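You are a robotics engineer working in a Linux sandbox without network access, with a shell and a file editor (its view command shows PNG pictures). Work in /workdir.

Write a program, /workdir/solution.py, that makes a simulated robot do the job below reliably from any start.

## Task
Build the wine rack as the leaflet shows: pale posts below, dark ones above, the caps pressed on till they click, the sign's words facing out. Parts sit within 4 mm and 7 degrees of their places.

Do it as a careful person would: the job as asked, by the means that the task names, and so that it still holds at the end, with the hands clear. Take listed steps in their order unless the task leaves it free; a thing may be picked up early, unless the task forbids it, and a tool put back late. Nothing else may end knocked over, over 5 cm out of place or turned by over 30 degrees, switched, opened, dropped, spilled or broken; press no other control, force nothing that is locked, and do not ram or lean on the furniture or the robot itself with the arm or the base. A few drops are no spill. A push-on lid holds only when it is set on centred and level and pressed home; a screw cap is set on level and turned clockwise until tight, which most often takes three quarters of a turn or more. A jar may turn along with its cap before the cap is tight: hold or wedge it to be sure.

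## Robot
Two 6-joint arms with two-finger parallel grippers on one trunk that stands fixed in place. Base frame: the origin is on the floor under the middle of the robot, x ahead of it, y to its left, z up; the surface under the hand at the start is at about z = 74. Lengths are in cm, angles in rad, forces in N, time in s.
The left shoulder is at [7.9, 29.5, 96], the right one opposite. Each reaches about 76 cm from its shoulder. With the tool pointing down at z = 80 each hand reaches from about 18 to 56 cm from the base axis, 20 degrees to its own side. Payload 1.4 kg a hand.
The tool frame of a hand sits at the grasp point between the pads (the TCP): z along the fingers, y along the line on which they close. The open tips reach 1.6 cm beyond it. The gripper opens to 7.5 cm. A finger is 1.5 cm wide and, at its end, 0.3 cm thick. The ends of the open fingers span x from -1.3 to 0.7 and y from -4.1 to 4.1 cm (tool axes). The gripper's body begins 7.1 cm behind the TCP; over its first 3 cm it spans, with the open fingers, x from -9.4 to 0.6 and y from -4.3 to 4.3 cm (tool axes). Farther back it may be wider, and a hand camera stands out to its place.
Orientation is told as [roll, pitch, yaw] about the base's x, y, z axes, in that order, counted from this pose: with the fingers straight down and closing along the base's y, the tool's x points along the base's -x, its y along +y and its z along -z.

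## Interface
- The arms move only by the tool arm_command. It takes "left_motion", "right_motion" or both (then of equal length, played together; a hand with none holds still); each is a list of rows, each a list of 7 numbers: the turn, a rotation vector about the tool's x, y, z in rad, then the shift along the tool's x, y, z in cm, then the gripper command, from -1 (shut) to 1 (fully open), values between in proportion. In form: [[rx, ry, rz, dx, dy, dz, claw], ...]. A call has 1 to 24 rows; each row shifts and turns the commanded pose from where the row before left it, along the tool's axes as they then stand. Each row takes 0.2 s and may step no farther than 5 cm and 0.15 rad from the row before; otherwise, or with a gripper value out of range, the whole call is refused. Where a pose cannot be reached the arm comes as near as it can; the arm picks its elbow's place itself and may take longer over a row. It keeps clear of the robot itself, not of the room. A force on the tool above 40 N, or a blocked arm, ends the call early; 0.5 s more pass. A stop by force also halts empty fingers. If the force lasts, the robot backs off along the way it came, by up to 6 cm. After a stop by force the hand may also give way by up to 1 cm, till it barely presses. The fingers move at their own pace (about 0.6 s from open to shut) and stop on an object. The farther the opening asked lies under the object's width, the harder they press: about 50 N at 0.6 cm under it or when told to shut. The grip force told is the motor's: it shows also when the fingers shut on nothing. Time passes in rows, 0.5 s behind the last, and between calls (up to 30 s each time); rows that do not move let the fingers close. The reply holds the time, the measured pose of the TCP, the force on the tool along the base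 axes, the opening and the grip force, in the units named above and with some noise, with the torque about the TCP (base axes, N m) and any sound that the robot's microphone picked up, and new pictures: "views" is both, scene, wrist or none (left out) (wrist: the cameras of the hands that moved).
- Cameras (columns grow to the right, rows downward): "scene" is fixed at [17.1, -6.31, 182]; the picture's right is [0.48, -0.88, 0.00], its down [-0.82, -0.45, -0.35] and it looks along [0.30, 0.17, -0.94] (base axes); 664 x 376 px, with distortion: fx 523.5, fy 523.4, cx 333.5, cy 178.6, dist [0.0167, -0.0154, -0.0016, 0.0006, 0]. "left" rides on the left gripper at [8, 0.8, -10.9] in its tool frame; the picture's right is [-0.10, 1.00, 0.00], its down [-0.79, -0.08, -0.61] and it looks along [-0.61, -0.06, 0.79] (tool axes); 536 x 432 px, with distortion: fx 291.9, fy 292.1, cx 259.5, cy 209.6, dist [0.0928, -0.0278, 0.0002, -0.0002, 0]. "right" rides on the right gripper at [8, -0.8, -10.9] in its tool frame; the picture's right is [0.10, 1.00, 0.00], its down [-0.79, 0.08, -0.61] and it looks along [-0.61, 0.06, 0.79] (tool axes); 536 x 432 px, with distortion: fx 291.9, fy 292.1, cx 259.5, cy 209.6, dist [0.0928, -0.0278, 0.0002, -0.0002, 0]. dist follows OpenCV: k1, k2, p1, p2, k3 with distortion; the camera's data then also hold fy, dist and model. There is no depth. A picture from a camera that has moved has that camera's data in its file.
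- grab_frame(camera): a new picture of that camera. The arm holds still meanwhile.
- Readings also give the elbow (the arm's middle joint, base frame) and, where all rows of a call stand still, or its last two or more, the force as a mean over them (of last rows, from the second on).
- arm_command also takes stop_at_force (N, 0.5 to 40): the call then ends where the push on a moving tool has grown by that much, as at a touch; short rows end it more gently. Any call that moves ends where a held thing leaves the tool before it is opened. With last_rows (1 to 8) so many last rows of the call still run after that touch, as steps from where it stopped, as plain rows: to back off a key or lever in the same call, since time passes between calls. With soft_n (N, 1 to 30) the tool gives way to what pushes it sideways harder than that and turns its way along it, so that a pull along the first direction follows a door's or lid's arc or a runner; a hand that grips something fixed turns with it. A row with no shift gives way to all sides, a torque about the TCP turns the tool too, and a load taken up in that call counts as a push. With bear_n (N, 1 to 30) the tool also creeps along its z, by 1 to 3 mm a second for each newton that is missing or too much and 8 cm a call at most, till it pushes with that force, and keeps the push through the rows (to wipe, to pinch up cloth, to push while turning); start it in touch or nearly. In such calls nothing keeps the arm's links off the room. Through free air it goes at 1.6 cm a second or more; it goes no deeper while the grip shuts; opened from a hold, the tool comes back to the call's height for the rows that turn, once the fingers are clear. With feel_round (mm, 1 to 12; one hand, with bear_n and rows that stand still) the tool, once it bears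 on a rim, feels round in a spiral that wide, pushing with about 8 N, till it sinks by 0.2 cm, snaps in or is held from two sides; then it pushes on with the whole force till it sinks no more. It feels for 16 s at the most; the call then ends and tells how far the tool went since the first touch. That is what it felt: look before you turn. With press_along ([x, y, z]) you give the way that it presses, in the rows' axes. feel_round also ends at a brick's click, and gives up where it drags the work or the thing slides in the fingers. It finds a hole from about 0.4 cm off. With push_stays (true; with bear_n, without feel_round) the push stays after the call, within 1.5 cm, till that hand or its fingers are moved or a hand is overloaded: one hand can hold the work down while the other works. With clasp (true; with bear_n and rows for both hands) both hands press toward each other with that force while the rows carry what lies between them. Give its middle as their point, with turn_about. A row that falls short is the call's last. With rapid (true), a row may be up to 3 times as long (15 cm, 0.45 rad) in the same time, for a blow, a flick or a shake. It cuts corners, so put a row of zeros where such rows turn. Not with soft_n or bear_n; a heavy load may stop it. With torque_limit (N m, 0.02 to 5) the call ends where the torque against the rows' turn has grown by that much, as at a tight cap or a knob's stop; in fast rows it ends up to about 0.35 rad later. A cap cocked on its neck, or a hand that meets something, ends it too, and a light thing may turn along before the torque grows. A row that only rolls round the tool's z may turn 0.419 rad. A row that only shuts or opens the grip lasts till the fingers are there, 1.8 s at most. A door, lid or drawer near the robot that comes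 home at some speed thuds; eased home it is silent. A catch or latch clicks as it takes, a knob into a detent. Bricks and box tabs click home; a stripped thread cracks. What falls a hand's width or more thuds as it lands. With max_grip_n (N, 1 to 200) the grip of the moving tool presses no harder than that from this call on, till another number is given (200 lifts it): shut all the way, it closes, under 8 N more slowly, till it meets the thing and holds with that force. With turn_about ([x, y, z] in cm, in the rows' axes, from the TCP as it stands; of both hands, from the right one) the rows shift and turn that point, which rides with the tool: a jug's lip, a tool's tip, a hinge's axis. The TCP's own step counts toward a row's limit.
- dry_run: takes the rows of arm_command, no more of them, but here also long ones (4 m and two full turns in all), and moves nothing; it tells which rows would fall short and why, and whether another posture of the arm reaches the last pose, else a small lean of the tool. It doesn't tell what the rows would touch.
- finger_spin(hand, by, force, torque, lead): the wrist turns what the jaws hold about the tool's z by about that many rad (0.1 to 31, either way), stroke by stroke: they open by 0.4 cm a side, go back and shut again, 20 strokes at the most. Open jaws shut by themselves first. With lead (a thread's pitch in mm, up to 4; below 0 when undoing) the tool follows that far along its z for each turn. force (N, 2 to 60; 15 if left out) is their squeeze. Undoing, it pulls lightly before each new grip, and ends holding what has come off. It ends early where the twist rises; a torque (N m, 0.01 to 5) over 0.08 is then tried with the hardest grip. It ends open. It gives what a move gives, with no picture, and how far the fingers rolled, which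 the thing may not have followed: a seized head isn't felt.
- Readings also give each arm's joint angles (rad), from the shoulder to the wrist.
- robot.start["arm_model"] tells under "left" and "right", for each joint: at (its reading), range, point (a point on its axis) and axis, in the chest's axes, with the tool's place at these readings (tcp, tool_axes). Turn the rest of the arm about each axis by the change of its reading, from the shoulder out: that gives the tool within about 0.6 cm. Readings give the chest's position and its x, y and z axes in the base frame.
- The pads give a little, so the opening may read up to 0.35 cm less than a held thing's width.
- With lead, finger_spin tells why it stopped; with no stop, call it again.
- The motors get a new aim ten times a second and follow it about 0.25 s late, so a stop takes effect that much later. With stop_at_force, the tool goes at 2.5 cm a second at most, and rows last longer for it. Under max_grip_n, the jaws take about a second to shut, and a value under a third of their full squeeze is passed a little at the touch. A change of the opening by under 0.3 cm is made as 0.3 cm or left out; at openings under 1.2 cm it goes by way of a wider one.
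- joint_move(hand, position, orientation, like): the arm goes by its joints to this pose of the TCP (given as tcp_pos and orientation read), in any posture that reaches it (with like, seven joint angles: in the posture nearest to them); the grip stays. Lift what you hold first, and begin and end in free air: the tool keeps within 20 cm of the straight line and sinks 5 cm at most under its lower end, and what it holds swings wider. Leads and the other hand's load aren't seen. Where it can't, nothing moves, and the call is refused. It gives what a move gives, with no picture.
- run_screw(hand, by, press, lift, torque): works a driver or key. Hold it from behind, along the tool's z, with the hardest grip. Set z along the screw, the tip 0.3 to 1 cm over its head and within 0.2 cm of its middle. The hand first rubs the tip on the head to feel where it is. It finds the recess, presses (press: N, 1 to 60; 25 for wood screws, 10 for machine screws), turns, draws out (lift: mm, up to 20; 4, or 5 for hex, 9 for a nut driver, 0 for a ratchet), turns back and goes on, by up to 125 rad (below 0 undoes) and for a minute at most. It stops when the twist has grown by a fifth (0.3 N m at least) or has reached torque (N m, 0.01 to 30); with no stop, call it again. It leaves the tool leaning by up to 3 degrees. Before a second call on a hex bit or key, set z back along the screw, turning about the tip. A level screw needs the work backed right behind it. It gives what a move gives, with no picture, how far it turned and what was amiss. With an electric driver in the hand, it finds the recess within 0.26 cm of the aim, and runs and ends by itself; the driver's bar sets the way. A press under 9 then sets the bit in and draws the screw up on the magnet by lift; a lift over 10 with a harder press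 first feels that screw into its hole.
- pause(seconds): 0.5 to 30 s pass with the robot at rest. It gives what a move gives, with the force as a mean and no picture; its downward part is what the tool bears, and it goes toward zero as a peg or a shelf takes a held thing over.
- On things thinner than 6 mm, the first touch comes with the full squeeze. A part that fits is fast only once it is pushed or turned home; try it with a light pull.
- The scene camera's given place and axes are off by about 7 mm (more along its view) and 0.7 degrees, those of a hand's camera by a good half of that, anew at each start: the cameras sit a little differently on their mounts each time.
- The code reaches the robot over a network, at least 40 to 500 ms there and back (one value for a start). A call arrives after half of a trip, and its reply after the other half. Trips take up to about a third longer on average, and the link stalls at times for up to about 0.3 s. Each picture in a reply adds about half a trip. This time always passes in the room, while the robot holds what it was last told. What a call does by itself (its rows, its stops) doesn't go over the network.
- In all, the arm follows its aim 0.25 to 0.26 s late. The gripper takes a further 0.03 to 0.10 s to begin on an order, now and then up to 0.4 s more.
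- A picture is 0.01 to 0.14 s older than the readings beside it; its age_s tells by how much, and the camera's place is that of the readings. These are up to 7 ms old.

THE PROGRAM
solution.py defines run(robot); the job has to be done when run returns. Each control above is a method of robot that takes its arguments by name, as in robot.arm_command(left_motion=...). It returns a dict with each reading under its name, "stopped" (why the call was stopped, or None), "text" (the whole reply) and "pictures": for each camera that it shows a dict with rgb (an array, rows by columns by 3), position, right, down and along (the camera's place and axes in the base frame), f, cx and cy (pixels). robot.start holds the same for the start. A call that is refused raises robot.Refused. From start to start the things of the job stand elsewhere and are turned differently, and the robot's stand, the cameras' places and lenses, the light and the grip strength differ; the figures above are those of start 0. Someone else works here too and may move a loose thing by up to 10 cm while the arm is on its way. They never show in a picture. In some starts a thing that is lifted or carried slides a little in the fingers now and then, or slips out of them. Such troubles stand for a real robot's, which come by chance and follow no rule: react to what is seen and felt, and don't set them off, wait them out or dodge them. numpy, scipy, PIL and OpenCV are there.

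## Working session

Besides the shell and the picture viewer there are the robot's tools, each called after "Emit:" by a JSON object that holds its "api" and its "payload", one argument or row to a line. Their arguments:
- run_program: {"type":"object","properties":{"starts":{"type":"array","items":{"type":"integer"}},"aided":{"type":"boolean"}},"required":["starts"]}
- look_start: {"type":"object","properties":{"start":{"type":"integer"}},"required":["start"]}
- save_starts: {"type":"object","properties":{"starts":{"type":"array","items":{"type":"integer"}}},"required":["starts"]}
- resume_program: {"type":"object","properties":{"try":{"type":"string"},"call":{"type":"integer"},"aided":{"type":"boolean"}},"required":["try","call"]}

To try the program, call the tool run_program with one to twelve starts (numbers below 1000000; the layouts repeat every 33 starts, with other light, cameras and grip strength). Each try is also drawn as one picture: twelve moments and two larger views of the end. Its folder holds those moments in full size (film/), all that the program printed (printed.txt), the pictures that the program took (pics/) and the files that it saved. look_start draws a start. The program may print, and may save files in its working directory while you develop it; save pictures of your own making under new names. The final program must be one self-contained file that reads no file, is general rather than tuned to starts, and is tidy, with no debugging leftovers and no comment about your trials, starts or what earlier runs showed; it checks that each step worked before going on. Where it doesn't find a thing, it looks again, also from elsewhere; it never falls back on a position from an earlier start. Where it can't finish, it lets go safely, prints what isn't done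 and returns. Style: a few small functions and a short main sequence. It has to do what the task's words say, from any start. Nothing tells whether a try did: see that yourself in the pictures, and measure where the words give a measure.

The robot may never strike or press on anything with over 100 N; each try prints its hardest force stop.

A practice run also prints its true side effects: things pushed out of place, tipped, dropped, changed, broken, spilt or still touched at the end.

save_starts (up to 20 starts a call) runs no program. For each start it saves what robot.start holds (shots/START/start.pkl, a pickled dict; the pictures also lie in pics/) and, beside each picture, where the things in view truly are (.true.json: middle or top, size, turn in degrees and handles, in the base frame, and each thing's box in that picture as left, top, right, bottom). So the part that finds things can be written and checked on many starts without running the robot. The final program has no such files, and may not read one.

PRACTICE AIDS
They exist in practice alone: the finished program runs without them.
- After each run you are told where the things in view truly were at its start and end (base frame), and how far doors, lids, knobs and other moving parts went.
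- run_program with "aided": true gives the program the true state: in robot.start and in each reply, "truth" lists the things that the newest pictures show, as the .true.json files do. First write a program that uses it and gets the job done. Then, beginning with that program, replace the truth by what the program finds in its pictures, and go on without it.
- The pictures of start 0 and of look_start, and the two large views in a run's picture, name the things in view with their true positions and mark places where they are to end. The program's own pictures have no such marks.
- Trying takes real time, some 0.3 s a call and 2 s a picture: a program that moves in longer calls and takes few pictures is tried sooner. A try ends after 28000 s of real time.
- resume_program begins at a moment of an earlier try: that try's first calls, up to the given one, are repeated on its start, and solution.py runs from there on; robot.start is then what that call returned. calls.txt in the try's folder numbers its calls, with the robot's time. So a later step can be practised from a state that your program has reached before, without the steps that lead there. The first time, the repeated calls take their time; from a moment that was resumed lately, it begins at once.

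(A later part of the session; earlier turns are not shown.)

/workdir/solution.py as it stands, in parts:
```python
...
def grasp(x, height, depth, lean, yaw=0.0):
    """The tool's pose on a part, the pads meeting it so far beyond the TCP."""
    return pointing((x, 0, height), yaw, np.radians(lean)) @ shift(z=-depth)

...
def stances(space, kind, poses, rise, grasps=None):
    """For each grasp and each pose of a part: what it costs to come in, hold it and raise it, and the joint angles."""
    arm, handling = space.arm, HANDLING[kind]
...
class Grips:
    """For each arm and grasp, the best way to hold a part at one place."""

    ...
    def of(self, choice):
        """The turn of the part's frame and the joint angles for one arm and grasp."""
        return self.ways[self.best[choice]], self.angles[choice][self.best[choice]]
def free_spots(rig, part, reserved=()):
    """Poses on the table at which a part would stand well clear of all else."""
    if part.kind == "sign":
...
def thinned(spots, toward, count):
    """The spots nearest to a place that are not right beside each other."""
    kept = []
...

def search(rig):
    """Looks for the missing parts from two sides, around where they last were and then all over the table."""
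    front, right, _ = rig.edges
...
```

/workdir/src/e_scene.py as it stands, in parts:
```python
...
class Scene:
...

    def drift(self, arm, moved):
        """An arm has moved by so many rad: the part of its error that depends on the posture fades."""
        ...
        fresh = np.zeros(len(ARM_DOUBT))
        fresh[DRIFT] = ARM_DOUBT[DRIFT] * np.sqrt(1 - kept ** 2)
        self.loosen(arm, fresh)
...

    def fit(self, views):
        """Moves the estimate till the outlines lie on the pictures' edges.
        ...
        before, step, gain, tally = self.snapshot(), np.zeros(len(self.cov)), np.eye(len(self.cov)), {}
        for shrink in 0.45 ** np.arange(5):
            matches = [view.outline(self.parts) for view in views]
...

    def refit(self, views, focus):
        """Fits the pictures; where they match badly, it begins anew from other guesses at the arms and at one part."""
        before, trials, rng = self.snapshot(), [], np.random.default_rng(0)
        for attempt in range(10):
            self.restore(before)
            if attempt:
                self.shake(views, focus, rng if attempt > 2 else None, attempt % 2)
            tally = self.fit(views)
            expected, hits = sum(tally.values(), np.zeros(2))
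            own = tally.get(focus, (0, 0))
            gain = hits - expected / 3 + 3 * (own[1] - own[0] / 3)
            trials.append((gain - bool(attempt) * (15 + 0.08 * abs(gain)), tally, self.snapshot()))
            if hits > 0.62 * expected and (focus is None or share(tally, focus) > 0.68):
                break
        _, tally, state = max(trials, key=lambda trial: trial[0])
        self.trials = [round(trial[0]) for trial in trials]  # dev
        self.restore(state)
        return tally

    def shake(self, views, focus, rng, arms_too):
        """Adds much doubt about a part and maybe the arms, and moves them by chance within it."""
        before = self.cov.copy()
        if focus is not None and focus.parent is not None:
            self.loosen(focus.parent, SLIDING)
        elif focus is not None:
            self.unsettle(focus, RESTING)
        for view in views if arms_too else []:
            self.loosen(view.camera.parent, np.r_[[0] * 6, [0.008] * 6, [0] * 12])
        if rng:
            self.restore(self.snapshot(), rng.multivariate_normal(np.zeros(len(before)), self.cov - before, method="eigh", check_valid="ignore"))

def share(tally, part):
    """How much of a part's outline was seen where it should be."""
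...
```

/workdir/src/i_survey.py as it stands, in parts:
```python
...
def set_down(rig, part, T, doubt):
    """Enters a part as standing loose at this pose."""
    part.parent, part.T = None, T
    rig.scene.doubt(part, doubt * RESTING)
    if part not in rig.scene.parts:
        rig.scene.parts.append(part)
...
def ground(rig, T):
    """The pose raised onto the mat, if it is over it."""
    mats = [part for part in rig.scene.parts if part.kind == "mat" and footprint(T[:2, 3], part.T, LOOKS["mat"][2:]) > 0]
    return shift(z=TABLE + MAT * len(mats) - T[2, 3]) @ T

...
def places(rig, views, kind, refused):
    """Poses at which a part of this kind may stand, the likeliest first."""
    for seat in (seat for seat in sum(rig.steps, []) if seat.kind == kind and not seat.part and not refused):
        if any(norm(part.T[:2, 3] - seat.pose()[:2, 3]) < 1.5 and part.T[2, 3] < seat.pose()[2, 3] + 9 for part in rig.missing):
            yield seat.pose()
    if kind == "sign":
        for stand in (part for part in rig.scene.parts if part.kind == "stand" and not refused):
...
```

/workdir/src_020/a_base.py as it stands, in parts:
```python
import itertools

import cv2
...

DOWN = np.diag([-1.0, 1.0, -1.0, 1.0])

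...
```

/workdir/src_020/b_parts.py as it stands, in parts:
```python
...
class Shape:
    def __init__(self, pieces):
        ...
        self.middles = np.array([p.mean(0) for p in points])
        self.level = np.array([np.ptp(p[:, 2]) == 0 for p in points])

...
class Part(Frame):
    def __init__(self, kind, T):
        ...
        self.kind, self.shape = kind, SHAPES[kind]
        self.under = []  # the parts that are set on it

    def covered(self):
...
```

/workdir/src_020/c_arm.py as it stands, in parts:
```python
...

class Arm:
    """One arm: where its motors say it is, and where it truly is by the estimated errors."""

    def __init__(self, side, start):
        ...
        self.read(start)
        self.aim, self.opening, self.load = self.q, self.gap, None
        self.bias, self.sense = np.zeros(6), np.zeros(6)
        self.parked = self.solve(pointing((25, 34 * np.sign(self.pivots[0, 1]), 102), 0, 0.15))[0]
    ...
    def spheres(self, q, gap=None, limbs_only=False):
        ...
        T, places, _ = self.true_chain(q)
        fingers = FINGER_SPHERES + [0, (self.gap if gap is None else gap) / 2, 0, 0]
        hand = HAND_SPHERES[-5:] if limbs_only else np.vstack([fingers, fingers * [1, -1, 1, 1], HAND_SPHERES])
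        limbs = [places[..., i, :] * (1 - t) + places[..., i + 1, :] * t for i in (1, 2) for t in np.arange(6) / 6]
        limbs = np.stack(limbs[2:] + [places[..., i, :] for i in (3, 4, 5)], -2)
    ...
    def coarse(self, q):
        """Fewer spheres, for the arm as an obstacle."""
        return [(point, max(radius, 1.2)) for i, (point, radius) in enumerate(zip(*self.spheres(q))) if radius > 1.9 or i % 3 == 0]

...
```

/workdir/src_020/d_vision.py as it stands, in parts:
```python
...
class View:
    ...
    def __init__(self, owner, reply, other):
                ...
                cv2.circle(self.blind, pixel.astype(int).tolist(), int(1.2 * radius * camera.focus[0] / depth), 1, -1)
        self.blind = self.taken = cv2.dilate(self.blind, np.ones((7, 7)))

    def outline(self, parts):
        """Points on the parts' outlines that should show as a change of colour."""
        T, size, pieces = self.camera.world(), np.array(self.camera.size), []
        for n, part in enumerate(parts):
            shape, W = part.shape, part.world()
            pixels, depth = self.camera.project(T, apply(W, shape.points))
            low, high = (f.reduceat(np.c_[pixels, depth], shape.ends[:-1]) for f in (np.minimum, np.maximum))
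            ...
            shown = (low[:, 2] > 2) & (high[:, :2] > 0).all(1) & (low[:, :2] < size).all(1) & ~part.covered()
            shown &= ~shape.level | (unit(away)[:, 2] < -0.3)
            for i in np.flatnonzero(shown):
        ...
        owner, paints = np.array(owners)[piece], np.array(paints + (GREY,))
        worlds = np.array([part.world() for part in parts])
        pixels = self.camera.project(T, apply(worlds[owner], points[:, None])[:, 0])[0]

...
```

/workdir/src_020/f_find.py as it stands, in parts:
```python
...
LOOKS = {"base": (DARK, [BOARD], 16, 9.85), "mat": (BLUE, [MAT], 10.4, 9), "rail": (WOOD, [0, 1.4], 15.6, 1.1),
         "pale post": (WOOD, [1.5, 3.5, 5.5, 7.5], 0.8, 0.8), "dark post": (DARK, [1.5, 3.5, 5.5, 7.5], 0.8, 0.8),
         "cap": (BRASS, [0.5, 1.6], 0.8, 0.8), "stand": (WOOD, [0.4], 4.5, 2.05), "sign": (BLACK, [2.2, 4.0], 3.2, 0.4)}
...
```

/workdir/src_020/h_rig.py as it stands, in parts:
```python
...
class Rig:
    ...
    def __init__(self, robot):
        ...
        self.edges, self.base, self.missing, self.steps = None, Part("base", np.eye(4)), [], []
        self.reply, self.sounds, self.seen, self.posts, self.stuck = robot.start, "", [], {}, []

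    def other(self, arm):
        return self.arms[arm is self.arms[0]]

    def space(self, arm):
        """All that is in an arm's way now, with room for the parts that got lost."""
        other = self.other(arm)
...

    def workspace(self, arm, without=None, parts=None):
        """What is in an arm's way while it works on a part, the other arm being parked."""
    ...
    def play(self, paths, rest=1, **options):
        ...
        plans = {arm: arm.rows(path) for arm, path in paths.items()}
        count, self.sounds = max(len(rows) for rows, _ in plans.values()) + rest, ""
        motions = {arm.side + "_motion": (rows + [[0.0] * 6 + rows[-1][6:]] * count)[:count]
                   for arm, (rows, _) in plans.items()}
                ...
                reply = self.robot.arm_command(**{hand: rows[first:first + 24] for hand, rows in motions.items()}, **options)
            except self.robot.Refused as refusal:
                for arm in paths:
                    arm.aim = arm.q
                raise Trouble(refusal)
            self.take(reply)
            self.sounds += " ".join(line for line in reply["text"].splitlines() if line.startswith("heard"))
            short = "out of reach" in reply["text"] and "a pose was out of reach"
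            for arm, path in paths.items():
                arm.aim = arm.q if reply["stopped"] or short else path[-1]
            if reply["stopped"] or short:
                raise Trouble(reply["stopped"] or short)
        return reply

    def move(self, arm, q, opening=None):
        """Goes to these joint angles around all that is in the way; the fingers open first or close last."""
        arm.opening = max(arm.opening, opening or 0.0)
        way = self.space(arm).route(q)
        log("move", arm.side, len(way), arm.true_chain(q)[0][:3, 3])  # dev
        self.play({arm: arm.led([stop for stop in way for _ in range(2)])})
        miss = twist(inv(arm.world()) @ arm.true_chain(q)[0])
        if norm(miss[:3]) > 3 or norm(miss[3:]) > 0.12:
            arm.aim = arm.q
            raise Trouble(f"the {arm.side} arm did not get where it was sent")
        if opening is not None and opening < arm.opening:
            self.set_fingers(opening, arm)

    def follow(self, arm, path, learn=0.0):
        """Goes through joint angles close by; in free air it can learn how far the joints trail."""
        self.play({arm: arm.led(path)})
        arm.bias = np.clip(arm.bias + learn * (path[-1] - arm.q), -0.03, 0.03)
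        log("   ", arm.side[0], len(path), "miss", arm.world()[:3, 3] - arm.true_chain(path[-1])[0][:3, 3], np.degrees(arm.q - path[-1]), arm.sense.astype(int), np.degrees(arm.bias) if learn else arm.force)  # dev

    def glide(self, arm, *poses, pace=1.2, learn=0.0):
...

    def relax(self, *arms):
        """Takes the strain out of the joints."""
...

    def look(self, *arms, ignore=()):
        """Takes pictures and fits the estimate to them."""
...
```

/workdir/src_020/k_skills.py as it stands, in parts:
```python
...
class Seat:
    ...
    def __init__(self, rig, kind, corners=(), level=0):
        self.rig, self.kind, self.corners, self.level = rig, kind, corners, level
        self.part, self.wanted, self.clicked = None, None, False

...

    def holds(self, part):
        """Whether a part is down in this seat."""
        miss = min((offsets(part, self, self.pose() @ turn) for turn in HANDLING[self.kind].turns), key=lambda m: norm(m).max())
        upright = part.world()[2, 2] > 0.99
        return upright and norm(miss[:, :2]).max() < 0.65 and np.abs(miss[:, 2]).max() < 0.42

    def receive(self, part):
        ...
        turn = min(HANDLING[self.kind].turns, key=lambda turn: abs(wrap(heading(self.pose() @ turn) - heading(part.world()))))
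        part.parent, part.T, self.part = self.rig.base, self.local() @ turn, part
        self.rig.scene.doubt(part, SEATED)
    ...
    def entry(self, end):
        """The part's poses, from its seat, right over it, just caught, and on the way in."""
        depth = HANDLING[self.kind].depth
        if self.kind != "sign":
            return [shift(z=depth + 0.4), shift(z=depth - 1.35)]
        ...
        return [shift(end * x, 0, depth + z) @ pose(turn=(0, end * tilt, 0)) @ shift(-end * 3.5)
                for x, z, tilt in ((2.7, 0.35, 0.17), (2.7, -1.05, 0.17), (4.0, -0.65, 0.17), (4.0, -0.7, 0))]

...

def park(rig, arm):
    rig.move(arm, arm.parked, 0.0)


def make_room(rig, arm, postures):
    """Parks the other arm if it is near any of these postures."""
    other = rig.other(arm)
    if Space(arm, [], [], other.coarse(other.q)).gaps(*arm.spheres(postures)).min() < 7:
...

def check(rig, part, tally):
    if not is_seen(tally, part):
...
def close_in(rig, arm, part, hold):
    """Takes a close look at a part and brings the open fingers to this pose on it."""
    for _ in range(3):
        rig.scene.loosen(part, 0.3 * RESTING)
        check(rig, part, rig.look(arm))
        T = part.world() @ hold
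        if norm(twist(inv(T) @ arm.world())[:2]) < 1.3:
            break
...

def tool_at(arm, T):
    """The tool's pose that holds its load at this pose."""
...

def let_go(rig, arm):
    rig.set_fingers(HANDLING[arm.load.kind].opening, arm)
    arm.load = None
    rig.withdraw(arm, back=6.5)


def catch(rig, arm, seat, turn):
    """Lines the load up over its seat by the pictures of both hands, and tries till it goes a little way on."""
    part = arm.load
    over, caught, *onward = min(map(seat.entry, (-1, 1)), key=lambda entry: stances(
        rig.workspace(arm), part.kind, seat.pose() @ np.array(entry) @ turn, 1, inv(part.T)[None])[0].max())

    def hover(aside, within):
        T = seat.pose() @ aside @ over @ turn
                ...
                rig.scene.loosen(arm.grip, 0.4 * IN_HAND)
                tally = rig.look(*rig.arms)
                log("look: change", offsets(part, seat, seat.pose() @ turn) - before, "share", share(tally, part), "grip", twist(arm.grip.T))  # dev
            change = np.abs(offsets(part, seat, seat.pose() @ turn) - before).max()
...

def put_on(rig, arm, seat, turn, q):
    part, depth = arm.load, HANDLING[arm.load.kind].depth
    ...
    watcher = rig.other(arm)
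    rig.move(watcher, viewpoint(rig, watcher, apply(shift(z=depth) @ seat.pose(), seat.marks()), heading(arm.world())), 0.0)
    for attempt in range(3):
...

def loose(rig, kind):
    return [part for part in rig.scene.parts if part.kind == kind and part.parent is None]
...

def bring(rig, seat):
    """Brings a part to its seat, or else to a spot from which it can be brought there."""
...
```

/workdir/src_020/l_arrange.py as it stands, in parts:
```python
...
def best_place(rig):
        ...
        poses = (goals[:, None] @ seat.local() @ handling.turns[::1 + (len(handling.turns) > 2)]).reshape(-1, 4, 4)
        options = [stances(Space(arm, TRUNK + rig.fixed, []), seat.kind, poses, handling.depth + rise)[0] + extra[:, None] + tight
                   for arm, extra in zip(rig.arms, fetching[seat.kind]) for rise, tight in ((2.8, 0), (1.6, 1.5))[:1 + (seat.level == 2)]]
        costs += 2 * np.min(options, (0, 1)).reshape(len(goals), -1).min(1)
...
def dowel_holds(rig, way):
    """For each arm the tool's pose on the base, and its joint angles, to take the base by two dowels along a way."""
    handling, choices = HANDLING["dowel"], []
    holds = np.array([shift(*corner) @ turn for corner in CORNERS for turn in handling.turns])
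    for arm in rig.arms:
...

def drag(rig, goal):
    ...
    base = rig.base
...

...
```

```bash
cd /workdir && python3 - <<'E'
import sys; sys.path.insert(0,'tools')
from edit import sub,cut
# estimate
cut('e_scene.py','    def fit(self, views):','        for shrink in','''    def fit(self, views, first=0.0):
        """Moves the estimate, from a first step on, till the outlines lie on the pictures' edges.

        Gives for each part how many outline points should show, and how many of them do."""
        before, step, gain, tally = self.snapshot(), np.zeros(len(self.cov)) + first, np.eye(len(self.cov)), {}
        self.restore(before, step)
''')
cut('e_scene.py','    def refit(','def share(','''    def refit(self, views, focus):
        """Fits the pictures; where they match badly, it begins anew with more doubt about the arms and one part."""
        before, trials, rng = self.snapshot(), [], np.random.default_rng(0)
        for attempt in range(9):
            self.restore(before)
            if attempt:
                self.shake(views, focus)
            first = rng.multivariate_normal(np.zeros(len(self.cov)), self.cov - before[1], method="eigh", check_valid="ignore")
            tally = self.fit(views, first * (attempt > 1))
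            (expected, hits), own = sum(tally.values(), np.zeros(2)), tally.get(focus, (0, 0))
            gain = hits - expected / 3 + 3 * own[1] - own[0]
            trials.append((gain - bool(attempt) * (15 + 0.08 * abs(gain)), tally, self.snapshot()))
            if hits >= 0.6 * expected and (focus is None or share(tally, focus) > (0.4 if attempt else 0.68)):
                break
        _, tally, state = max(trials, key=lambda trial: trial[0])
        self.trials = [round(trial[0]) for trial in trials]  # dev
        self.restore(state)
        return tally

    def shake(self, views, focus):
        if focus is not None and focus.parent is not None:
            self.loosen(focus.parent, SLIDING)
        elif focus is not None:
            self.unsettle(focus, RESTING)
        for view in views:
            self.drift(view.camera.parent, 1.0, 3)


''')
sub('e_scene.py','def drift(self, arm, moved):','def drift(self, arm, moved, scale=1.0):')
sub('e_scene.py','fresh[DRIFT] = ARM_DOUBT[DRIFT] *','fresh[DRIFT] = scale * ARM_DOUBT[DRIFT] *')
# pictures
sub('d_vision.py','(unit(away)[:, 2] < -0.3)','(unit(away) @ W[:3, 2] < -0.3)')
sub('d_vision.py','''        self.blind = self.taken = cv2.dilate(self.blind, np.ones((7, 7)))
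''','''        self.blind = self.taken = cv2.dilate(self.blind, np.ones((7, 7)))
        self.expected = np.full(self.blind.shape, GREY, np.uint8)

    def unexplained(self, paint):
        """For each pixel: 1 where it shows this paint and no known part does, -1 where it is bare of it."""
        known = cv2.dilate((self.expected == paint).astype(np.uint8), np.ones((5, 5))) | self.blind
        return self.paint[paint] * (known == 0) - (1 - self.paint[paint]) * (self.taken == 0)
''')
sub('d_vision.py','''        worlds = np.array([part.world() for part in parts])
        pixels = self.camera.project(T, apply(worlds[owner]''','''        self.expected, worlds = paints.astype(np.uint8)[drawn], np.array([part.world() for part in parts])
        pixels = self.camera.project(T, apply(worlds[owner]''')
sub('b_parts.py','''        self.level = np.array(''','''        self.middle = (self.points.min(0) + self.points.max(0)) / 2
        self.level = np.array(''')
sub('b_parts.py','''        self.under = []  # the parts that are set on it
''','''        self.under, self.fallen = [], False  # the parts that are set on it; whether it lies otherwise than it stands
''')
E
cat >> src/f_find.py <<'E'


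# ---------------------------------------------------------------- finding one part, however it lies

QUARTER = np.pi / 2
LIES = {"rail": [(k * QUARTER, 0, 0) for k in (1, 2, 3)], "sign": [(QUARTER, 0, 0)], "cap": [(0, QUARTER, 0), (0, np.pi, 0)],
        "pale post": [(0, QUARTER, 0)], "dark post": [(0, QUARTER, 0)]}  # the turns by which a kind can come to lie


class Traces:
    """What some views show of a kind's paints that no known part accounts for."""

    def __init__(self, views, kind):
        self.views, self.kind, self.shape = views, kind, SHAPES[kind]
        paints = set(self.shape.paints[~self.shape.level]) if "post" in kind else {LOOKS[kind][0]}
        self.maps = {paint: [view.unexplained(paint) for view in views] for paint in paints}

    def votes(self, points, paint):
        """From -1 to 1: how much the views agree that there is such paint at these points."""
        total, weight = 0, 1
        for view, image in zip(self.views, self.maps[paint]):
            pixels, depth = view.camera.project(view.T, points)
            vote = sample(image, pixels) * (depth > 5)
            total, weight = total + vote, weight + np.abs(vote)
        return total / weight

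    def sightings(self, edges, base):
        """Points on the table or the rack at which a paint shows, with that paint, the likeliest first."""
        grid = np.array([np.dstack([PLAN[::2, ::2], 0 * PLAN[::2, ::2, 0] + TABLE + h]) for h in np.r_[0.6:6:0.9, 6:29:1.4]])
        x, y, z = np.moveaxis(grid, -1, 0)
        possible = (x > edges[0]) & (y > edges[1]) & (y < edges[2])
        possible &= (z < TABLE + 6) | (footprint(grid[..., :2], base.T, LOOKS["base"][2:], 3) > 0)
        scores = np.array([[self.votes(plane, paint) for plane in grid] for paint in self.maps])
        scores = (ndimage.gaussian_filter(scores, (0, 0.5, 0.6, 0.6)) - (z - TABLE) / 300) * possible
        while scores.max() > 0.4:
            paint, *cell = np.unravel_index(scores.argmax(), scores.shape)
            log("sighting", self.kind, grid[tuple(cell)], scores.max())  # dev
            yield grid[tuple(cell)], list(self.maps)[paint]
            scores[:, norm(grid[0, ..., :2] - grid[tuple(cell)][:2])[None].repeat(len(grid), 0) < 5] = 0

    def poses(self, seed, paint):
        """Poses that fill the traces around a point, with how well they do, for each lie and heading."""
        rng, shape = np.random.default_rng(0), self.shape
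        piece = np.repeat(np.arange(len(shape.paints)), np.diff(shape.ends))
        inner = shape.middles[piece] + 0.85 * (shape.points - shape.middles[piece]) - shape.middle
        marks = {p: rng.permutation(inner[shape.paints[piece] == p])[:60 // len(self.maps)] for p in self.maps}
        size = norm(inner).max()
        for lie, quarter in itertools.product([(0, 0, 0)] + LIES.get(self.kind, []), range(4)):
            def turns(guesses):
                return (Rot.from_euler("yz", guesses[:, 3:]) * Rot.from_rotvec(lie)).as_matrix()
            guesses = np.c_[np.zeros((800, 3)), rng.normal(0, 0.08, 800), (quarter + rng.random(800)) * QUARTER]
            guesses[:, :3] = seed - (turns(guesses) @ (rng.choice(marks[paint], 800) * rng.random((800, 1)) ** 0.3)[..., None])[..., 0]
            for spread in 0.8 ** np.arange(10):
                R = np.swapaxes(turns(guesses), 1, 2)
                scores = np.mean([self.votes(marks[p] @ R + guesses[:, None, :3], p).mean(1) for p in marks], 0)
                best = guesses[np.argsort(-scores)[:20]]
                guesses = np.vstack([best, np.repeat(best, 15, 0) + spread * rng.normal(0, [0.6, 0.6, 0.6, 0.4 / size, 0.8 / size], (300, 5))])
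            T = shift(*best[0, :3])
            T[:3, :3] = turns(best)[0]
            yield scores.max(), T @ shift(*-shape.middle)
E
cat > tools/t13.py <<'E'
from looks import *
for run,a,b in (('020_start4',530,545),('020_start19',240,255),('020_start0',610,616),('020_start1',246,258),('020_start9',486,498)):
    fs=[f for f in sorted(glob.glob(f'/workdir/view/looks/{run}_*search.pkl')) if a<=int(f.split('_')[2])<=b]
    rig,_,_=state(fs[0]); V=[]
    for p in rig.scene.parts+rig.missing: p.fallen=False
    for f in fs:
        r=reply(run,int(f.split('_')[2])); rig.take(r); v=rig.views(r); rig.scene.refit(v,None); V+=v
    part=rig.missing[0]; print(run,len(V),part.kind,part.T[:3,3]); t=time.time()
    tr=Traces(V,part.kind); S=list(itertools.islice(tr.sightings(rig.edges,rig.base),3)); print('%.1fs'%(time.time()-t))
    if S:
        t=time.time()
        for s,T in sorted(tr.poses(*S[0]),key=lambda x:-x[0])[:6]: print('   %.2f'%s,apply(T,part.shape.middle),'x',T[:3,0],'z',T[:3,2])
        print('%.1fs'%(time.time()-t))
    print('   truth',[(t['centre'],t['yaw'],t['tilt']) for f in fs[-1:] for t in reply(run,int(f.split('_')[2]))['truth'] if KIND.get(t['name'])==part.kind and (t['tilt'] or not S or norm(np.array(t['centre'])-S[0][0])<14)])
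E
cd tools; python3 t13.py
```

```text
020_start4 6 rail [52.89 55.17 89.42]
sighting rail [51.2 54.4 74.6] 0.7870363931655884
sighting rail [52.  61.6 74.6] 0.7797368507385254
sighting rail [49.6 49.6 76.4] 0.7353702349662781
0.2s
   0.63 [51.67 57.97 73.9 ] x [ 0.08  0.99 -0.06] z [-0.01 -0.06 -1.  ]
   0.62 [52.63 66.98 73.42] x [ 0.2   0.96 -0.18] z [-0.98  0.2   0.  ]
   0.61 [50.33 53.83 75.33] x [ 0.12  0.99 -0.08] z [-0.01 -0.08 -1.  ]
   0.61 [52.68 64.61 73.64] x [-0.24 -0.96  0.13] z [-0.97  0.24  0.  ]
   0.61 [52.03 57.7  73.63] x [-0.11 -0.99  0.08] z [-0.01 -0.08 -1.  ]
   0.60 [52.51 59.67 74.38] x [ 0.08  0.99 -0.07] z [ 1.   -0.08  0.  ]
1.1s
   truth [([50.4, 51.4, 75.1], -93.0, 90), ([55.3, 46.2, 75.4], -91.0, 0)]
020_start19 6 rail [44.48 44.16 87.99]
sighting rail [49.6 55.2 78.2] 0.7156104431152344
sighting rail [32.8 36.8 76.4] 0.6701612634658813
sighting rail [36.8 41.6 76.4] 0.6381093425750732
0.2s
   0.41 [38.13 41.84 76.99] x [-0.64 -0.77 -0.06] z [ 0.77 -0.64 -0.  ]
   0.39 [43.13 47.79 77.61] x [0.64 0.77 0.  ] z [ 0.  0. -1.]
   0.38 [42.92 48.04 76.95] x [-0.68 -0.73 -0.08] z [ 0.06  0.06 -1.  ]
   0.37 [43.34 48.58 77.43] x [0.64 0.77 0.1 ] z [-0.77  0.64 -0.  ]
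   0.37 [44.01 48.12 77.61] x [0.67 0.74 0.09] z [ 0.74 -0.67  0.  ]
   0.37 [43.63 48.42 78.04] x [0.68 0.73 0.07] z [-0.05 -0.05  1.  ]
1.0s
   truth [([39.7, 45.4, 77.0], -132.0, 135), ([40.3, 46.4, 75.4], -90.0, 0), ([45.9, 46.6, 75.4], -90.0, 0)]
020_start0 2 cap [ 55.2  -10.08 102.62]
sighting cap [74.4  8.8 74.6] 0.5059582929611206
0.1s
   0.52 [74.7   9.04 75.33] x [-0.03 -0.06 -1.  ] z [-0.4  -0.91  0.07]
   0.52 [74.62  8.99 75.35] x [-0.02 -0.04 -1.  ] z [-0.4  -0.91  0.05]
   0.52 [74.54  8.92 75.34] x [-0.01 -0.03 -1.  ] z [-0.43 -0.9   0.03]
   0.51 [74.55  8.92 75.35] x [-0.   -0.01  1.  ] z [-0.26 -0.97 -0.01]
   0.51 [74.76  9.17 75.31] x [-0.01 -0.02 -1.  ] z [-0.37 -0.93  0.03]
   0.51 [74.59  8.97 75.3 ] x [0.01 0.02 1.  ] z [-0.28 -0.96  0.02]
0.3s
   truth []
020_start1 2 rail [43.26 47.39 81.76]
sighting rail [42.4 43.2 74.6] 0.6560227613449097
sighting rail [42.4 50.4 74.6] 0.6537797789573669
sighting rail [42.4 56.  75.5] 0.6010307025909424
0.1s
   0.58 [42.56 43.54 74.96] x [-0.01  1.    0.03] z [ 0.   -0.03  1.  ]
   0.58 [42.55 43.26 74.92] x [-0.01  1.    0.02] z [ 0.   -0.02  1.  ]
   0.57 [42.76 51.22 74.81] x [-0.06 -0.99  0.08] z [ 1.   -0.06 -0.  ]
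   0.57 [42.13 47.15 75.35] x [-0.05 -1.    0.02] z [0.   0.02 1.  ]
   0.57 [42.61 49.46 74.91] x [-0.05 -1.    0.08] z [ 1.   -0.05 -0.  ]
   0.56 [42.52 51.6  74.28] x [-0.08 -1.    0.03] z [-1.    0.08  0.  ]
0.5s
   truth [([40.1, 48.0, 75.4], -90.0, 0), ([45.5, 47.5, 75.4], -90.0, 0), ([50.0, 47.5, 75.4], -88.0, 0)]
020_start9 2 cap [ 48.46 -39.45  74.  ]
sighting cap [ 58.4 -40.   74.6] 0.5231449346542358
0.1s
   0.60 [ 58.31 -40.4   74.82] x [-0.63  0.42 -0.65] z [-0.54  0.36  0.76]
   0.60 [ 58.06 -40.24  74.99] x [ 0.96 -0.19  0.18] z [-0.18  0.04  0.98]
   0.60 [ 58.34 -40.43  74.81] x [-0.6   0.39 -0.7 ] z [-0.59  0.37  0.72]
   0.60 [ 58.37 -40.42  74.84] x [-0.59  0.44 -0.67] z [-0.54  0.4   0.74]
   0.60 [ 58.34 -40.44  74.78] x [-0.61  0.39 -0.69] z [-0.58  0.37  0.73]
   0.60 [ 58.16 -40.31  74.71] x [-0.87  0.45 -0.19] z [ 0.17 -0.09 -0.98]
0.3s
   truth []
```

```bash
cd /workdir && python3 - <<'E'
import sys; sys.path.insert(0,'tools')
from edit import sub,cut
sub('a_base.py','import itertools\n','import copy\nimport itertools\n')
sub('a_base.py','DOWN = np.diag','QUARTER = np.pi / 2\nDOWN = np.diag')
sub('f_find.py','QUARTER = np.pi / 2\n','')
# ---- arm
sub('c_arm.py','''

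class Arm:''','''

def hand_spheres(gap):
    fingers = FINGER_SPHERES + [0, gap / 2, 0, 0]
    return np.vstack([fingers, fingers * [1, -1, 1, 1], HAND_SPHERES])


class Arm:''')
sub('c_arm.py','''        fingers = FINGER_SPHERES + [0, (self.gap if gap is None else gap) / 2, 0, 0]
        hand = HAND_SPHERES[-5:] if limbs_only else np.vstack([fingers, fingers * [1, -1, 1, 1], HAND_SPHERES])
''','''        hand = HAND_SPHERES[-5:] if limbs_only else hand_spheres(self.gap if gap is None else gap)
''')
sub('c_arm.py','''        """Fewer spheres, for the arm as an obstacle."""
        return [(point, max(radius, 1.2)) for i, (point, radius) in enumerate(zip(*self.spheres(q))) if radius > 1.9 or i % 3 == 0]''',
'''        """Fewer and wider spheres, for the arm as an obstacle."""
        return [(point, max(radius, 1.2) + 1.5 * (radius > 3.9))
                for i, (point, radius) in enumerate(zip(*self.spheres(q))) if radius > 1.9 or i % 3 == 0]''')
sub('c_arm.py','''        self.aim, self.opening, self.load = self.q, self.gap, None
''','''        self.aim, self.opening, self.load, self.astray = self.q, self.gap, None, False
''')
# ---- estimate
cut('e_scene.py','    def shake(','def share(','''    def shake(self, part, scale=1.0):
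        """Adds doubt about a part that may have slid on the table or in the fingers."""
        if part.parent is None:
            self.unsettle(part, scale * RESTING)
        else:
            self.loosen(part.parent, scale * SLIDING)


''')
sub('e_scene.py','''            if attempt:
                self.shake(views, focus)
''','''            for view in views if attempt else []:
                self.drift(view.camera.parent, 1.0, 3)
            if attempt and focus:
                self.shake(focus)
''')
# ---- finder
cut('f_find.py','    def sightings(','','''    def sightings(self, edges, base):
        """Points on the table or the rack at which a paint shows, with that paint, the likeliest first."""
        plan, heights = PLAN[::2, ::2], np.r_[0.6:6:0.9, 6:29:1.4]
        grid = np.array([np.dstack([plan, np.full(plan.shape[:2], TABLE + height)]) for height in heights])
        x, y, z = np.moveaxis(grid, -1, 0)
        possible = (x > edges[0]) & (y > edges[1]) & (y < edges[2])
        possible &= (z < TABLE + 6) | (footprint(plan, base.T, LOOKS["base"][2:], 3) > 0)
        scores = np.array([[self.votes(plane, paint) for plane in grid] for paint in self.maps])
        scores = (ndimage.gaussian_filter(scores, (0, 0.5, 0.6, 0.6)) - (z - TABLE) / 300) * possible
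        while scores.max() > 0.4:
            paint, *cell = np.unravel_index(scores.argmax(), scores.shape)
            point = grid[tuple(cell)]
            log("sighting", self.kind, point, scores.max())  # dev
            yield point, list(self.maps)[paint]
            scores[..., norm(plan - point[:2]) < 6] = 0

    def poses(self, point, paint, space):
        """For each lie and heading, the pose around a point that fills the traces best and stays out of other things."""
        rng, shape, found = np.random.default_rng(0), self.shape, []
        piece = np.repeat(np.arange(len(shape.paints)), np.diff(shape.ends))
        inner = shape.middles[piece] + 0.85 * (shape.points - shape.middles[piece]) - shape.middle
        marks = {p: rng.permutation(inner[shape.paints[piece] == p])[:60 // len(self.maps)] for p in self.maps}
        cloud, spread = np.vstack(list(marks.values())), 0.6 / np.r_[1, 1, 1, [1.5, 0.75] * norm(inner).max(keepdims=True)]
        for lie, quarter in itertools.product([(0, 0, 0)] + LIES.get(self.kind, []), range(4)):
            guesses = np.c_[np.zeros((600, 3)), rng.normal(0, 0.08, 600), (quarter + rng.random(600)) * QUARTER]
            for turn in range(11):
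                T = np.tile(np.eye(4), (len(guesses), 1, 1))
                T[:, :3, :3] = (Rot.from_euler("yz", guesses[:, 3:]) * Rot.from_rotvec(lie)).as_matrix()
                if not turn:
                    guesses[:, :3] = point - apply(T, rng.choice(marks[paint], (600, 1)))[:, 0] * rng.random((600, 1)) ** 0.3
                T[:, :3, 3] = guesses[:, :3]
                scores = np.mean([self.votes(apply(T, marks[p]), p).mean(1) for p in marks], 0)
                scores += 0.2 * np.minimum(0, space.gaps(apply(T, cloud[::2]), 0.1).min(1))
                best = guesses[np.argsort(-scores)[:20]]
                guesses = np.vstack([best, np.repeat(best, 15, 0) + 0.8 ** turn * rng.normal(0, spread, (300, 5))])
            found.append((scores.max(), T[scores.argmax()] @ shift(*-shape.middle)))
        return sorted(found, key=lambda pair: -pair[0])


def best_match(parts, views, kind, poses):
    """Fits a part to all views at once from each of some poses; gives the one that matches best, and how well."""
    scene, part, views, trials = Scene(), Part(kind, np.eye(4)), [copy.copy(view) for view in views], []
    scene.parts = [Part(other.kind, other.world()) for other in parts] + [part]
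    for other in scene.parts:
        scene.doubt(other, 0.15 * RESTING)
    for view in views:
        view.camera = copy.copy(view.camera)
        view.camera.parent, view.camera.T = None, view.T
        scene.doubt(view.camera, [0.07] * 3 + [0.002] * 3)
    before, reach = scene.snapshot(), np.ptp(part.shape.points, axis=0) / 2
    spread = np.r_[0.3 + reach / 15, 0.25 / np.maximum(np.roll(reach, 1), np.roll(reach, 2)) * [1, 1, reach[0] != reach[1]]]
    for T in poses:
        scene.restore(before)
        part.T = T
        scene.doubt(part, spread)
        tally = scene.fit(views)
        expected, hits = tally.get(part, (0, 0))
        trials.append((hits - expected / 2, share(tally, part), part.T))
        log("   match", hits, expected, apply(part.T, part.shape.middle), part.T[:3, 0], part.T[:3, 2])  # dev
    return max(trials, key=lambda trial: trial[0])[1:]
''')
# ---- rig
sub('h_rig.py','''self.posts, self.stuck = robot.start, "", [], {}, []
''','''self.posts, self.stuck = robot.start, "", [], {}, []
        self.troubles, self.chance = 0, np.random.default_rng(0)

    def whim(self, shape):
        """Costs by chance that grow with each trouble, so that a step is not tried the same way again."""
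        return self.chance.random(shape) * max(0, self.troubles - 1)
''')
sub('h_rig.py','''        count, self.sounds = max(len(rows) for rows, _ in plans.values()) + rest, ""
''','''        count = max(len(rows) for rows, _ in plans.values()) + rest
''')
cut('h_rig.py','''            except self.robot.Refused as refusal:''','    def move(','''            except self.robot.Refused as refusal:
                self.halt(refusal)
            self.take(reply)
            self.sounds += " ".join(line for line in reply["text"].splitlines() if line.startswith("heard"))
            if reply["stopped"]:
                self.halt(reply["stopped"])
            if "out of reach" in reply["text"]:
                miss = max(norm(arm.chain(path[-1])[0][:3, 3] - arm.reading[:3, 3]) for arm, path in paths.items())
                return self.halt("a pose was out of reach" if miss > 1.5 else None)
        for arm, path in paths.items():
            arm.aim = path[-1]
        return reply

    def halt(self, trouble):
        """A motion has ended early: the arms go on from where they are."""
        for arm in self.arms:
            arm.aim, arm.astray = arm.q, True
        if trouble:
            raise Trouble(trouble)

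    def align(self, arm):
        """Commands an arm's aim outright, for rows only tell steps from a command that a stop has changed."""
        T, arm.astray = arm.chain(arm.aim)[0] @ DOWN, False
        angles = Rot.from_matrix(T[:3, :3]).as_euler("xyz")
        try:
            self.take(self.robot.joint_move(hand=arm.side, position=T[:3, 3].tolist(), orientation=angles.tolist(),
                                            like=np.insert(arm.aim, 2, 0).tolist()))
            log("aligned", arm.side, np.degrees(arm.q - arm.aim))  # dev
        except self.robot.Refused as refusal:
            raise Trouble(refusal)

''')
sub('h_rig.py','''            arm.aim = arm.q
            raise Trouble(f"the {arm.side} arm did not get where it was sent")
''','''            self.halt(f"the {arm.side} arm did not get where it was sent")
''')
sub('h_rig.py','''    def relax(self''','''    def lift_clear(self, arm):
        """Raises a load till it touches nothing."""
        for _ in range(4):
            space = self.workspace(arm)
            if space.gaps(*space.body(arm.q)).min() < 0.2:
                self.withdraw(arm, up=2)

    def relax(self''')
cut('h_rig.py','    def look(','        snap(','''    def look(self, *arms, at=None):
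        """Takes pictures and fits the estimate to them, with an eye on one part."""
        self.seen = self.views(self.shoot(*arms))
        tally = self.scene.refit(self.seen, at)
        log("refit", self.scene.trials) if len(self.scene.trials) > 1 and np.argmax(self.scene.trials) else None  # dev
''')
# ---- survey
cut('i_survey.py','    for seat in (seat for seat in sum(rig.steps','    if kind == "sign":','')
sub('i_survey.py','''    part.parent, part.T = None, T
    rig.scene.doubt(part, doubt * RESTING)
''','''    part.parent, part.T, part.fallen = None, T, False
    rig.scene.doubt(part, doubt * RESTING)
''')
sub('i_survey.py','''    mats = [part for part in rig.scene.parts if part.kind == "mat" and footprint(T[:2, 3], part.T, LOOKS["mat"][2:]) > 0]
    return shift(z=TABLE + MAT * len(mats) - T[2, 3]) @ T''','''    mats = [part for part in rig.scene.parts if part.kind == "mat" and footprint(T[:2, 3], part.T, LOOKS["mat"][2:]) > 0]
    return flat(*T[:2, 3], TABLE + MAT * len(mats), heading(T))''')
sub('i_survey.py','"""The pose raised onto the mat, if it is over it."""','"""The pose set level on the table, or on the mat if it is over it."""')
E
cat > src/j_plan.py <<'E'
# ---------------------------------------------------------------- choosing grasps and viewpoints

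BACK = 4.5  # from how far back the fingers come in
DEPTH = {"rail": DOWEL, "sign": RIM - BOARD, "pale post": DOWEL - RAIL, "dark post": DOWEL - RAIL, "cap": DOWEL - RAIL}
ROLLS = (0, 8, -8, 16, -16, 24, -24, 32, -32)  # by so many degrees a rail turns itself square in the closing fingers


def grasp(x, height, depth, lean, yaw=0.0, roll=0.0):
    """The tool's pose on a part, the pads meeting it so far beyond the TCP."""
    return pose((x, 0, height), (roll, 0, 0)) @ pointing((0, 0, 0), yaw, np.radians(lean)) @ shift(z=-depth)


class Handling:
    """A way to hold a kind of part: its width there, the grasps with their costs, and the part's symmetry."""

    def __init__(self, width, grasps, symmetry, rolls=(0,), sink=0.0):
        self.width, self.opening, self.sink = width, width + 1.6, sink
        self.grasps, self.costs = (np.array(column) for column in zip(*grasps))
        self.turns = np.array([flat(0, 0, 0, 2 * np.pi * i / symmetry) for i in range(symmetry)])
        self.ways = np.array([turn @ pose((0, 0, 1.4), (a, 0, 0)) @ shift(z=-1.4) for turn in self.turns for a in np.radians(rolls)])
        self.lifts = np.array([shift(z=1.6 * abs(np.sin(a))) for a in np.radians(rolls)] * symmetry)
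        self.way_costs = np.tile(np.abs(rolls) / 6, symmetry)


POSTS = Handling(2.2, [(grasp(0, 5.6, 0, lean), abs(lean - 30) / 40) for lean in (-25, 15, 30, 40, 50, 58)], 18)
DOWELS = Handling(0.8, [(grasp(0, BOARD + 2.1, 0, lean), abs(lean - 20) / 40) for lean in (0, 20, 35, 48)], 18)
HANDLING = {
    "pale post": POSTS, "dark post": POSTS,
    "cap": Handling(2.2, [(grasp(0, 1.45, 0.8, lean), abs(lean) / 40) for lean in (-22, 0, 15, 28, 38, 45)], 18),
    "rail": Handling(2.2, [(grasp(x, 2.0, 0.3, lean), (x != LANDS[0]) + abs(lean - 15) / 40)
                           for x in (0, *LANDS) for lean in (0, 15, 28, 40)], 2, ROLLS),
    "sign": Handling(0.6, [(grasp(x, 3.1, 0.3, lean, yaw), abs(x) / 4 + abs(lean - 15) / 40)
                           for x in (-1.6, 0, 1.6) for lean in (-15, 0, 15, 28, 38) for yaw in (0, np.pi)], 1)}


def across(places, rolls, leans=(-15, 0, 15, 28, 40), depth=0.9):
    """Grasps across a long part at some places (x, height), from the sides that these rolls turn up."""
    return [(grasp(x, height, depth, lean, 0, roll), abs(x) / 8 + abs(lean - 10) / 40)
            for x, height in places for roll in rolls for lean in leans]


def abreast(*heights):
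    """Grasps on a post that lies."""
    return [(grasp(0, height, 0.9, side * lean), abs(lean - 90) / 60)
            for height in heights for side in (-1, 1) for lean in (48, 60, 75, 90, 105, 120, 132)]


SIDES, LYING_POSTS = (QUARTER, -QUARTER), [Handling(2.2, abreast(1.5, 3, 5.6), 18), Handling(0.8, abreast(10.4), 18)]
FALLEN = {  # more ways to hold parts that have fallen over
    "pale post": LYING_POSTS, "dark post": LYING_POSTS,
    "cap": [Handling(2.2, [(grasp(0, 1.1, 0.9, lean), abs(lean - 8) / 25) for lean in range(-170, 180, 12)], 18)],
    "rail": [Handling(2.2, across([(x, 1.4) for x in (-8.4, 0, 8.4, *LANDS)], [np.pi]), 2, ROLLS[:5]),
             Handling(2.8, across([(x, 1.4) for x in LANDS], SIDES), 2, ROLLS[:5]),
             Handling(1.5, across([(x, 0.75) for x in (-8.4, 0, 8.4)], SIDES), 2, ROLLS[:5])],
    "sign": [Handling(4.2, across([(x, 2.1) for x in (-2.2, 2.2)], SIDES, (0, 15, 25), 1.6), 2, sink=0.5)]}


def stances(space, poses, grasps, opening, rise):
    """For each grasp and each pose of a part: what it costs to come in, hold it and raise it, and the joint angles."""
    arm, T = space.arm, poses @ grasps[:, None]
    q, reached = arm.solve(T)
    costs, held = np.full(reached.shape, np.inf), q[reached]
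    if reached.any():
        T = T[reached]
        near, fits = arm.solve(np.array([T, shift(z=rise) @ T, T @ shift(z=-BACK)]), held)
        gaps = space.gaps(*arm.spheres(near, opening))
        fits &= gaps.min(-1) > 0.1
        costs[reached] = np.where(fits, arm.strain(near) + 2 * np.exp(-gaps.clip(0) / 0.8).sum(-1), np.inf).max(0)
    return costs, q


def as_held(rig, arm, poses, rise):
    """For some poses of a hand's load, what it costs to put it there with the grasp that it has, and the joint angles."""
    costs, q = stances(rig.workspace(arm), poses, inv(arm.load.T)[None], arm.gap + 1.6, rise)
    return costs[0], q[0]


class Grips:
    """For each arm and grasp, the best way to hold a part at one place."""

    def __init__(self, rig, part, T, picking, among=None, handling=None):
        self.handling = handling = handling or HANDLING[part.kind]
        self.ways = inv(T) @ handling.lifts @ T @ handling.ways if picking else handling.turns
        found = [stances(rig.workspace(arm, part, among), T @ self.ways, handling.grasps, handling.opening,
                         3.5 if picking else DEPTH[part.kind] + 1.2) for arm in rig.arms]
        costs, self.angles = (np.array(column) for column in zip(*found))
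        costs = costs + (handling.way_costs if picking else 0) + handling.costs[:, None] / 2 + rig.whim(costs.shape)
        self.cost, self.best = costs.min(-1), costs.argmin(-1)

    def of(self, choice):
        """The turn of the part's frame and the joint angles for one arm and grasp."""
        return self.ways[self.best[choice]], self.angles[choice][self.best[choice]]


def meeting(rig, giver, part, held, width, wanted):
    """Where the other hand can take over a part that is held so: both arms' joint angles, its turn and the grasp."""
    taker, handling, rng = rig.other(giver), HANDLING[part.kind], np.random.default_rng(rig.troubles)
    g, t = np.indices((len(handling.grasps), len(handling.turns))).reshape(2, -1)
    holds, ours, theirs = held @ handling.turns[t] @ handling.grasps[g], hand_spheres(width + 1.6), hand_spheres(handling.opening)
    apart = np.min([(norm(apply(shift(z=away) @ holds @ shift(z=-back), theirs[:, :3])[:, :, None] - ours[:, :3])
                     - theirs[:, 3:] - ours[:, 3]).min((1, 2)) for away, back in ((0, 0), (0, 2), (0, BACK), (3, 0))], 0)
    extra = wanted[g] + np.where(apart > 0.4, 5 * np.exp(-apart), np.inf)
    side = np.sign(giver.pivots[0, 1])
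    draws = rng.uniform([22, -26, 84, -1.9, -0.3, -2], [48, 26, 114, 0.6, 1.8, 2], (5000, 6))
    T = np.array([pointing(p, side * yaw, lean) @ flat(0, 0, 0, spin) for *p, yaw, lean, spin in draws])
    q, reached = giver.solve(T)
    T, q = T[reached & (giver.strain(q) < 2)], q[reached & (giver.strain(q) < 2)]
    options = T[:, None] @ holds
    outward = unit(T[:, None, :3, 3] - taker.pivots[0] - (0, 0, 25))
    awkward = options[..., 2, 0] / 2 - (options[..., :3, 2] * outward).sum(-1) + extra / 6 + rng.normal(0, 0.25, options.shape[:2])
    i, j = np.arange(len(T)).repeat(3), np.argsort(awkward, 1)[:, :3].ravel()
    near, reached = taker.solve(np.array([options[i, j], options[i, j] @ shift(z=-BACK)]))
    costs = np.where(reached, taker.strain(near), np.inf).max(0) + giver.strain(q[i]) + extra[j] + (T[i, 2, 3] - 84) / 15
    kept = np.argsort(costs)[:min(600, np.isfinite(costs).sum())]
    if not len(kept):
        return None
    space, load = Space(None, TRUNK + rig.fixed, [other for other in rig.scene.parts if other is not part]), filling(part.kind)
    (a, a_radii), (b, b_radii) = giver.spheres(q[i[kept]]), taker.spheres(near[:, kept])
    room = np.min([space.gaps(a, a_radii).min(-1), space.gaps(b, b_radii).min((0, -1)),
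                   space.gaps(apply(T[i[kept]] @ held, load[:, :3]), load[:, 3]).min(-1)], 0)
    limbs = (a_radii[:, None] > 3.9) | (b_radii > 3.9)
    between = np.array([(norm(x[:, None] - y) - a_radii[:, None] - b_radii)[limbs].min() for x, y in zip(a, b[0])])
    costs = np.where((room > 2.5) & (between > 5), costs[kept] + 4 * np.exp(-room / 4) + 8 * np.exp(-between / 4), np.inf)
    best = kept[costs.argmin()]
    log("meeting", giver.side, len(T), len(kept), costs.min(), T[i[best], :3, 3], "apart", apart[j[best]], "grasp", g[j[best]])  # dev
    return (q[i[best]], near[0, best], handling.turns[t[j[best]]], handling.grasps[g[j[best]]]) if costs.min() < np.inf else None


def free_spots(rig, part, reserved=(), margin=2.5):
    """Poses on the table at which a part would stand well clear of all else."""
    if part.kind == "sign":
        return [stand.T @ flat(0, 0, 0.4, yaw) for stand in rig.scene.parts if stand.kind == "stand" for yaw in (0, np.pi)]
    front, right, left = rig.edges
    yaws = np.radians([90, 75, 105, 60, 120, 0]) if part.kind == "rail" else [0.0]
    spots = np.array([flat(x, y, TABLE, yaw) for x in np.arange(front + 3.5, 56, 1.4 * margin) for y in np.arange(-45, 56, 4) for yaw in yaws])
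    spheres = filling(part.kind)
    points = apply(spots, spheres[:, :3])
    others = [other for other in rig.scene.parts if other is not part] + list(reserved)
    clear = Space(None, rig.fixed[1:], others).gaps(points, spheres[:, 3]).min(-1) > margin
    clear &= Space(None, [], [rig.base, *reserved]).gaps(points, spheres[:, 3]).min(-1) > margin + 3 * (part.kind != "rail")
    inside = (points[..., 0] > front + 3) & (points[..., 1] > right + 5) & (points[..., 1] < left - 3)
    return list(spots[clear & inside.all(1)])


def thinned(spots, toward, count):
    """The spots nearest to a place that are not right beside each other."""
    kept = []
    for spot in sorted(spots, key=lambda T: norm(T[:2, 3] - toward)):
        if len(kept) < count and all(norm(spot[:2, 3] - T[:2, 3]) + 8 * abs(wrap(heading(spot) - heading(T))) > 5 for T in kept):
            kept.append(spot)
    return kept


def viewpoint(rig, arm, points, square_to=None, unlike=()):
    """The cost and the joint angles of a view on these points: steep and unlike some others, or square to a direction."""
    other, middle = rig.other(arm), points.mean(0)
    options = np.array(list(itertools.product(np.radians(np.arange(-150, 151, 15)), np.radians([12, 25, 37, 50, 65, 78]),
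                                              (22, 29, 36, 44, 53), (-0.4, 0, 0.4))))
    T = np.array([flat(*middle, yaw) @ pose(turn=(0, up, 0)) @ shift(-far) @ pose(turn=(0, -up, 0)) @
                  pointing((0, 0, 0), aside, 1.27 - up) @ shift(*-arm.camera.T[:3, 3]) for yaw, up, far, aside in options])
    q, reached = arm.solve(T)
    reached &= np.isfinite(arm.strain(q))
    if not reached.any():
        return np.inf, arm.parked
    q, options, eyes = q[reached], options[reached], T[reached] @ arm.camera.T
    spheres, load = arm.spheres(q, 0.0), [other.load] if other.load else []
    clear = Space(arm, TRUNK, []).gaps(*spheres).min(-1) > 1.5
    clear &= Space(arm, rig.fixed + rig.unknown(), rig.scene.parts).gaps(*spheres).min(-1) > 3.5
    room = Space(arm, [], load, other.coarse(other.q)).gaps(*spheres).min(-1)
    x, y = np.moveaxis(arm.camera.project(eyes, points)[0] - arm.camera.centre, -1, 0)
    shown = (np.abs(x) < 235) & (y > -185) & (y < np.clip(np.abs(x) - 90, -50, 100))
    rays = eyes[:, None, :3, 3] - points
    rays = points[:, None] + rays[:, :, None] * np.linspace(4.5 / norm(rays), 0.9, 16, axis=-1)[..., None]
    sight = Space(arm, [], rig.scene.parts, other.coarse(other.q))
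    shown &= sight.gaps(rays).min(-1) > 0.3
    costs = 6 * (~shown).mean(1) + np.abs(x.mean(1)) / 200 + options[:, 2] / 12 + arm.strain(q) + 0.4 * norm(q - arm.q)
    costs += 1.5 * np.maximum(0, 8 - room) + rig.whim(len(q)) / 2
    if square_to is None:
        costs += 2.5 * np.maximum(0, 0.9 - options[:, 1])
    else:
        costs += 2.5 * np.abs(np.cos(options[:, 0] - square_to)) + 2 * np.abs(options[:, 1] - 0.65)
    for T in unlike:
        costs += 5 * np.exp(-norm(unit(eyes[:, :3, 3] - middle) - unit(T[:3, 3] - middle)) / 0.5)
    costs[~clear | (room < 3)] = np.inf
    log("viewpoint", arm.side, costs.min(), np.degrees(options[costs.argmin(), :2]), options[costs.argmin(), 2], shown[costs.argmin()].mean())  # dev
    return costs.min(), q[costs.argmin()] if costs.min() < np.inf else arm.parked
E
python3 - <<'E'
import sys; sys.path.insert(0,'/workdir/tools')
from edit import sub,cut
cut('h_rig.py','    def space(','    def workspace(','''    def unknown(self):
        """The room in which the lost parts most likely are."""
        return [rod(11, (0, TABLE + part.shape.points[:, 2].max()), *part.T[:2, 3]) for part in self.missing if part.T[0, 3]]

    def space(self, arm):
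        """All that is in an arm's way now."""
        other = self.other(arm)
        parts = [part for part in self.scene.parts if part is not arm.load]
        return Space(arm, TRUNK + self.fixed + self.unknown(), parts, other.coarse(other.q))

''')
sub('k_skills.py','''    def holds(self, part):
        """Whether a part is down in this seat."""''','''    def holds(self, part, slack=0.42):
        """Whether a part is down in this seat, or no more than so far above it."""''')
sub('k_skills.py','np.abs(miss[:, 2]).max() < 0.42','np.abs(miss[:, 2]).max() < slack')
sub('k_skills.py','part.parent, part.T, self.part = self.rig.base, self.local() @ turn, part','part.parent, part.T, part.fallen, self.part = self.rig.base, self.local() @ turn, False, part')
sub('k_skills.py','        depth = HANDLING[self.kind].depth\n','        depth = DEPTH[self.kind]\n')
sub('k_skills.py','(4.0, -0.65, 0.17), (4.0, -0.7, 0))','(4.0, -1.0, 0.17), (3.9, -1.15, 0))')
sub('k_skills.py','self.part, self.wanted, self.clicked = None, None, False','self.part, self.wanted = None, None')
cut('k_skills.py','def park(','def make_room','''def park(rig, arm):
    rig.move(arm, arm.parked, 0.0)
    if arm.astray:
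        rig.align(arm)


''')
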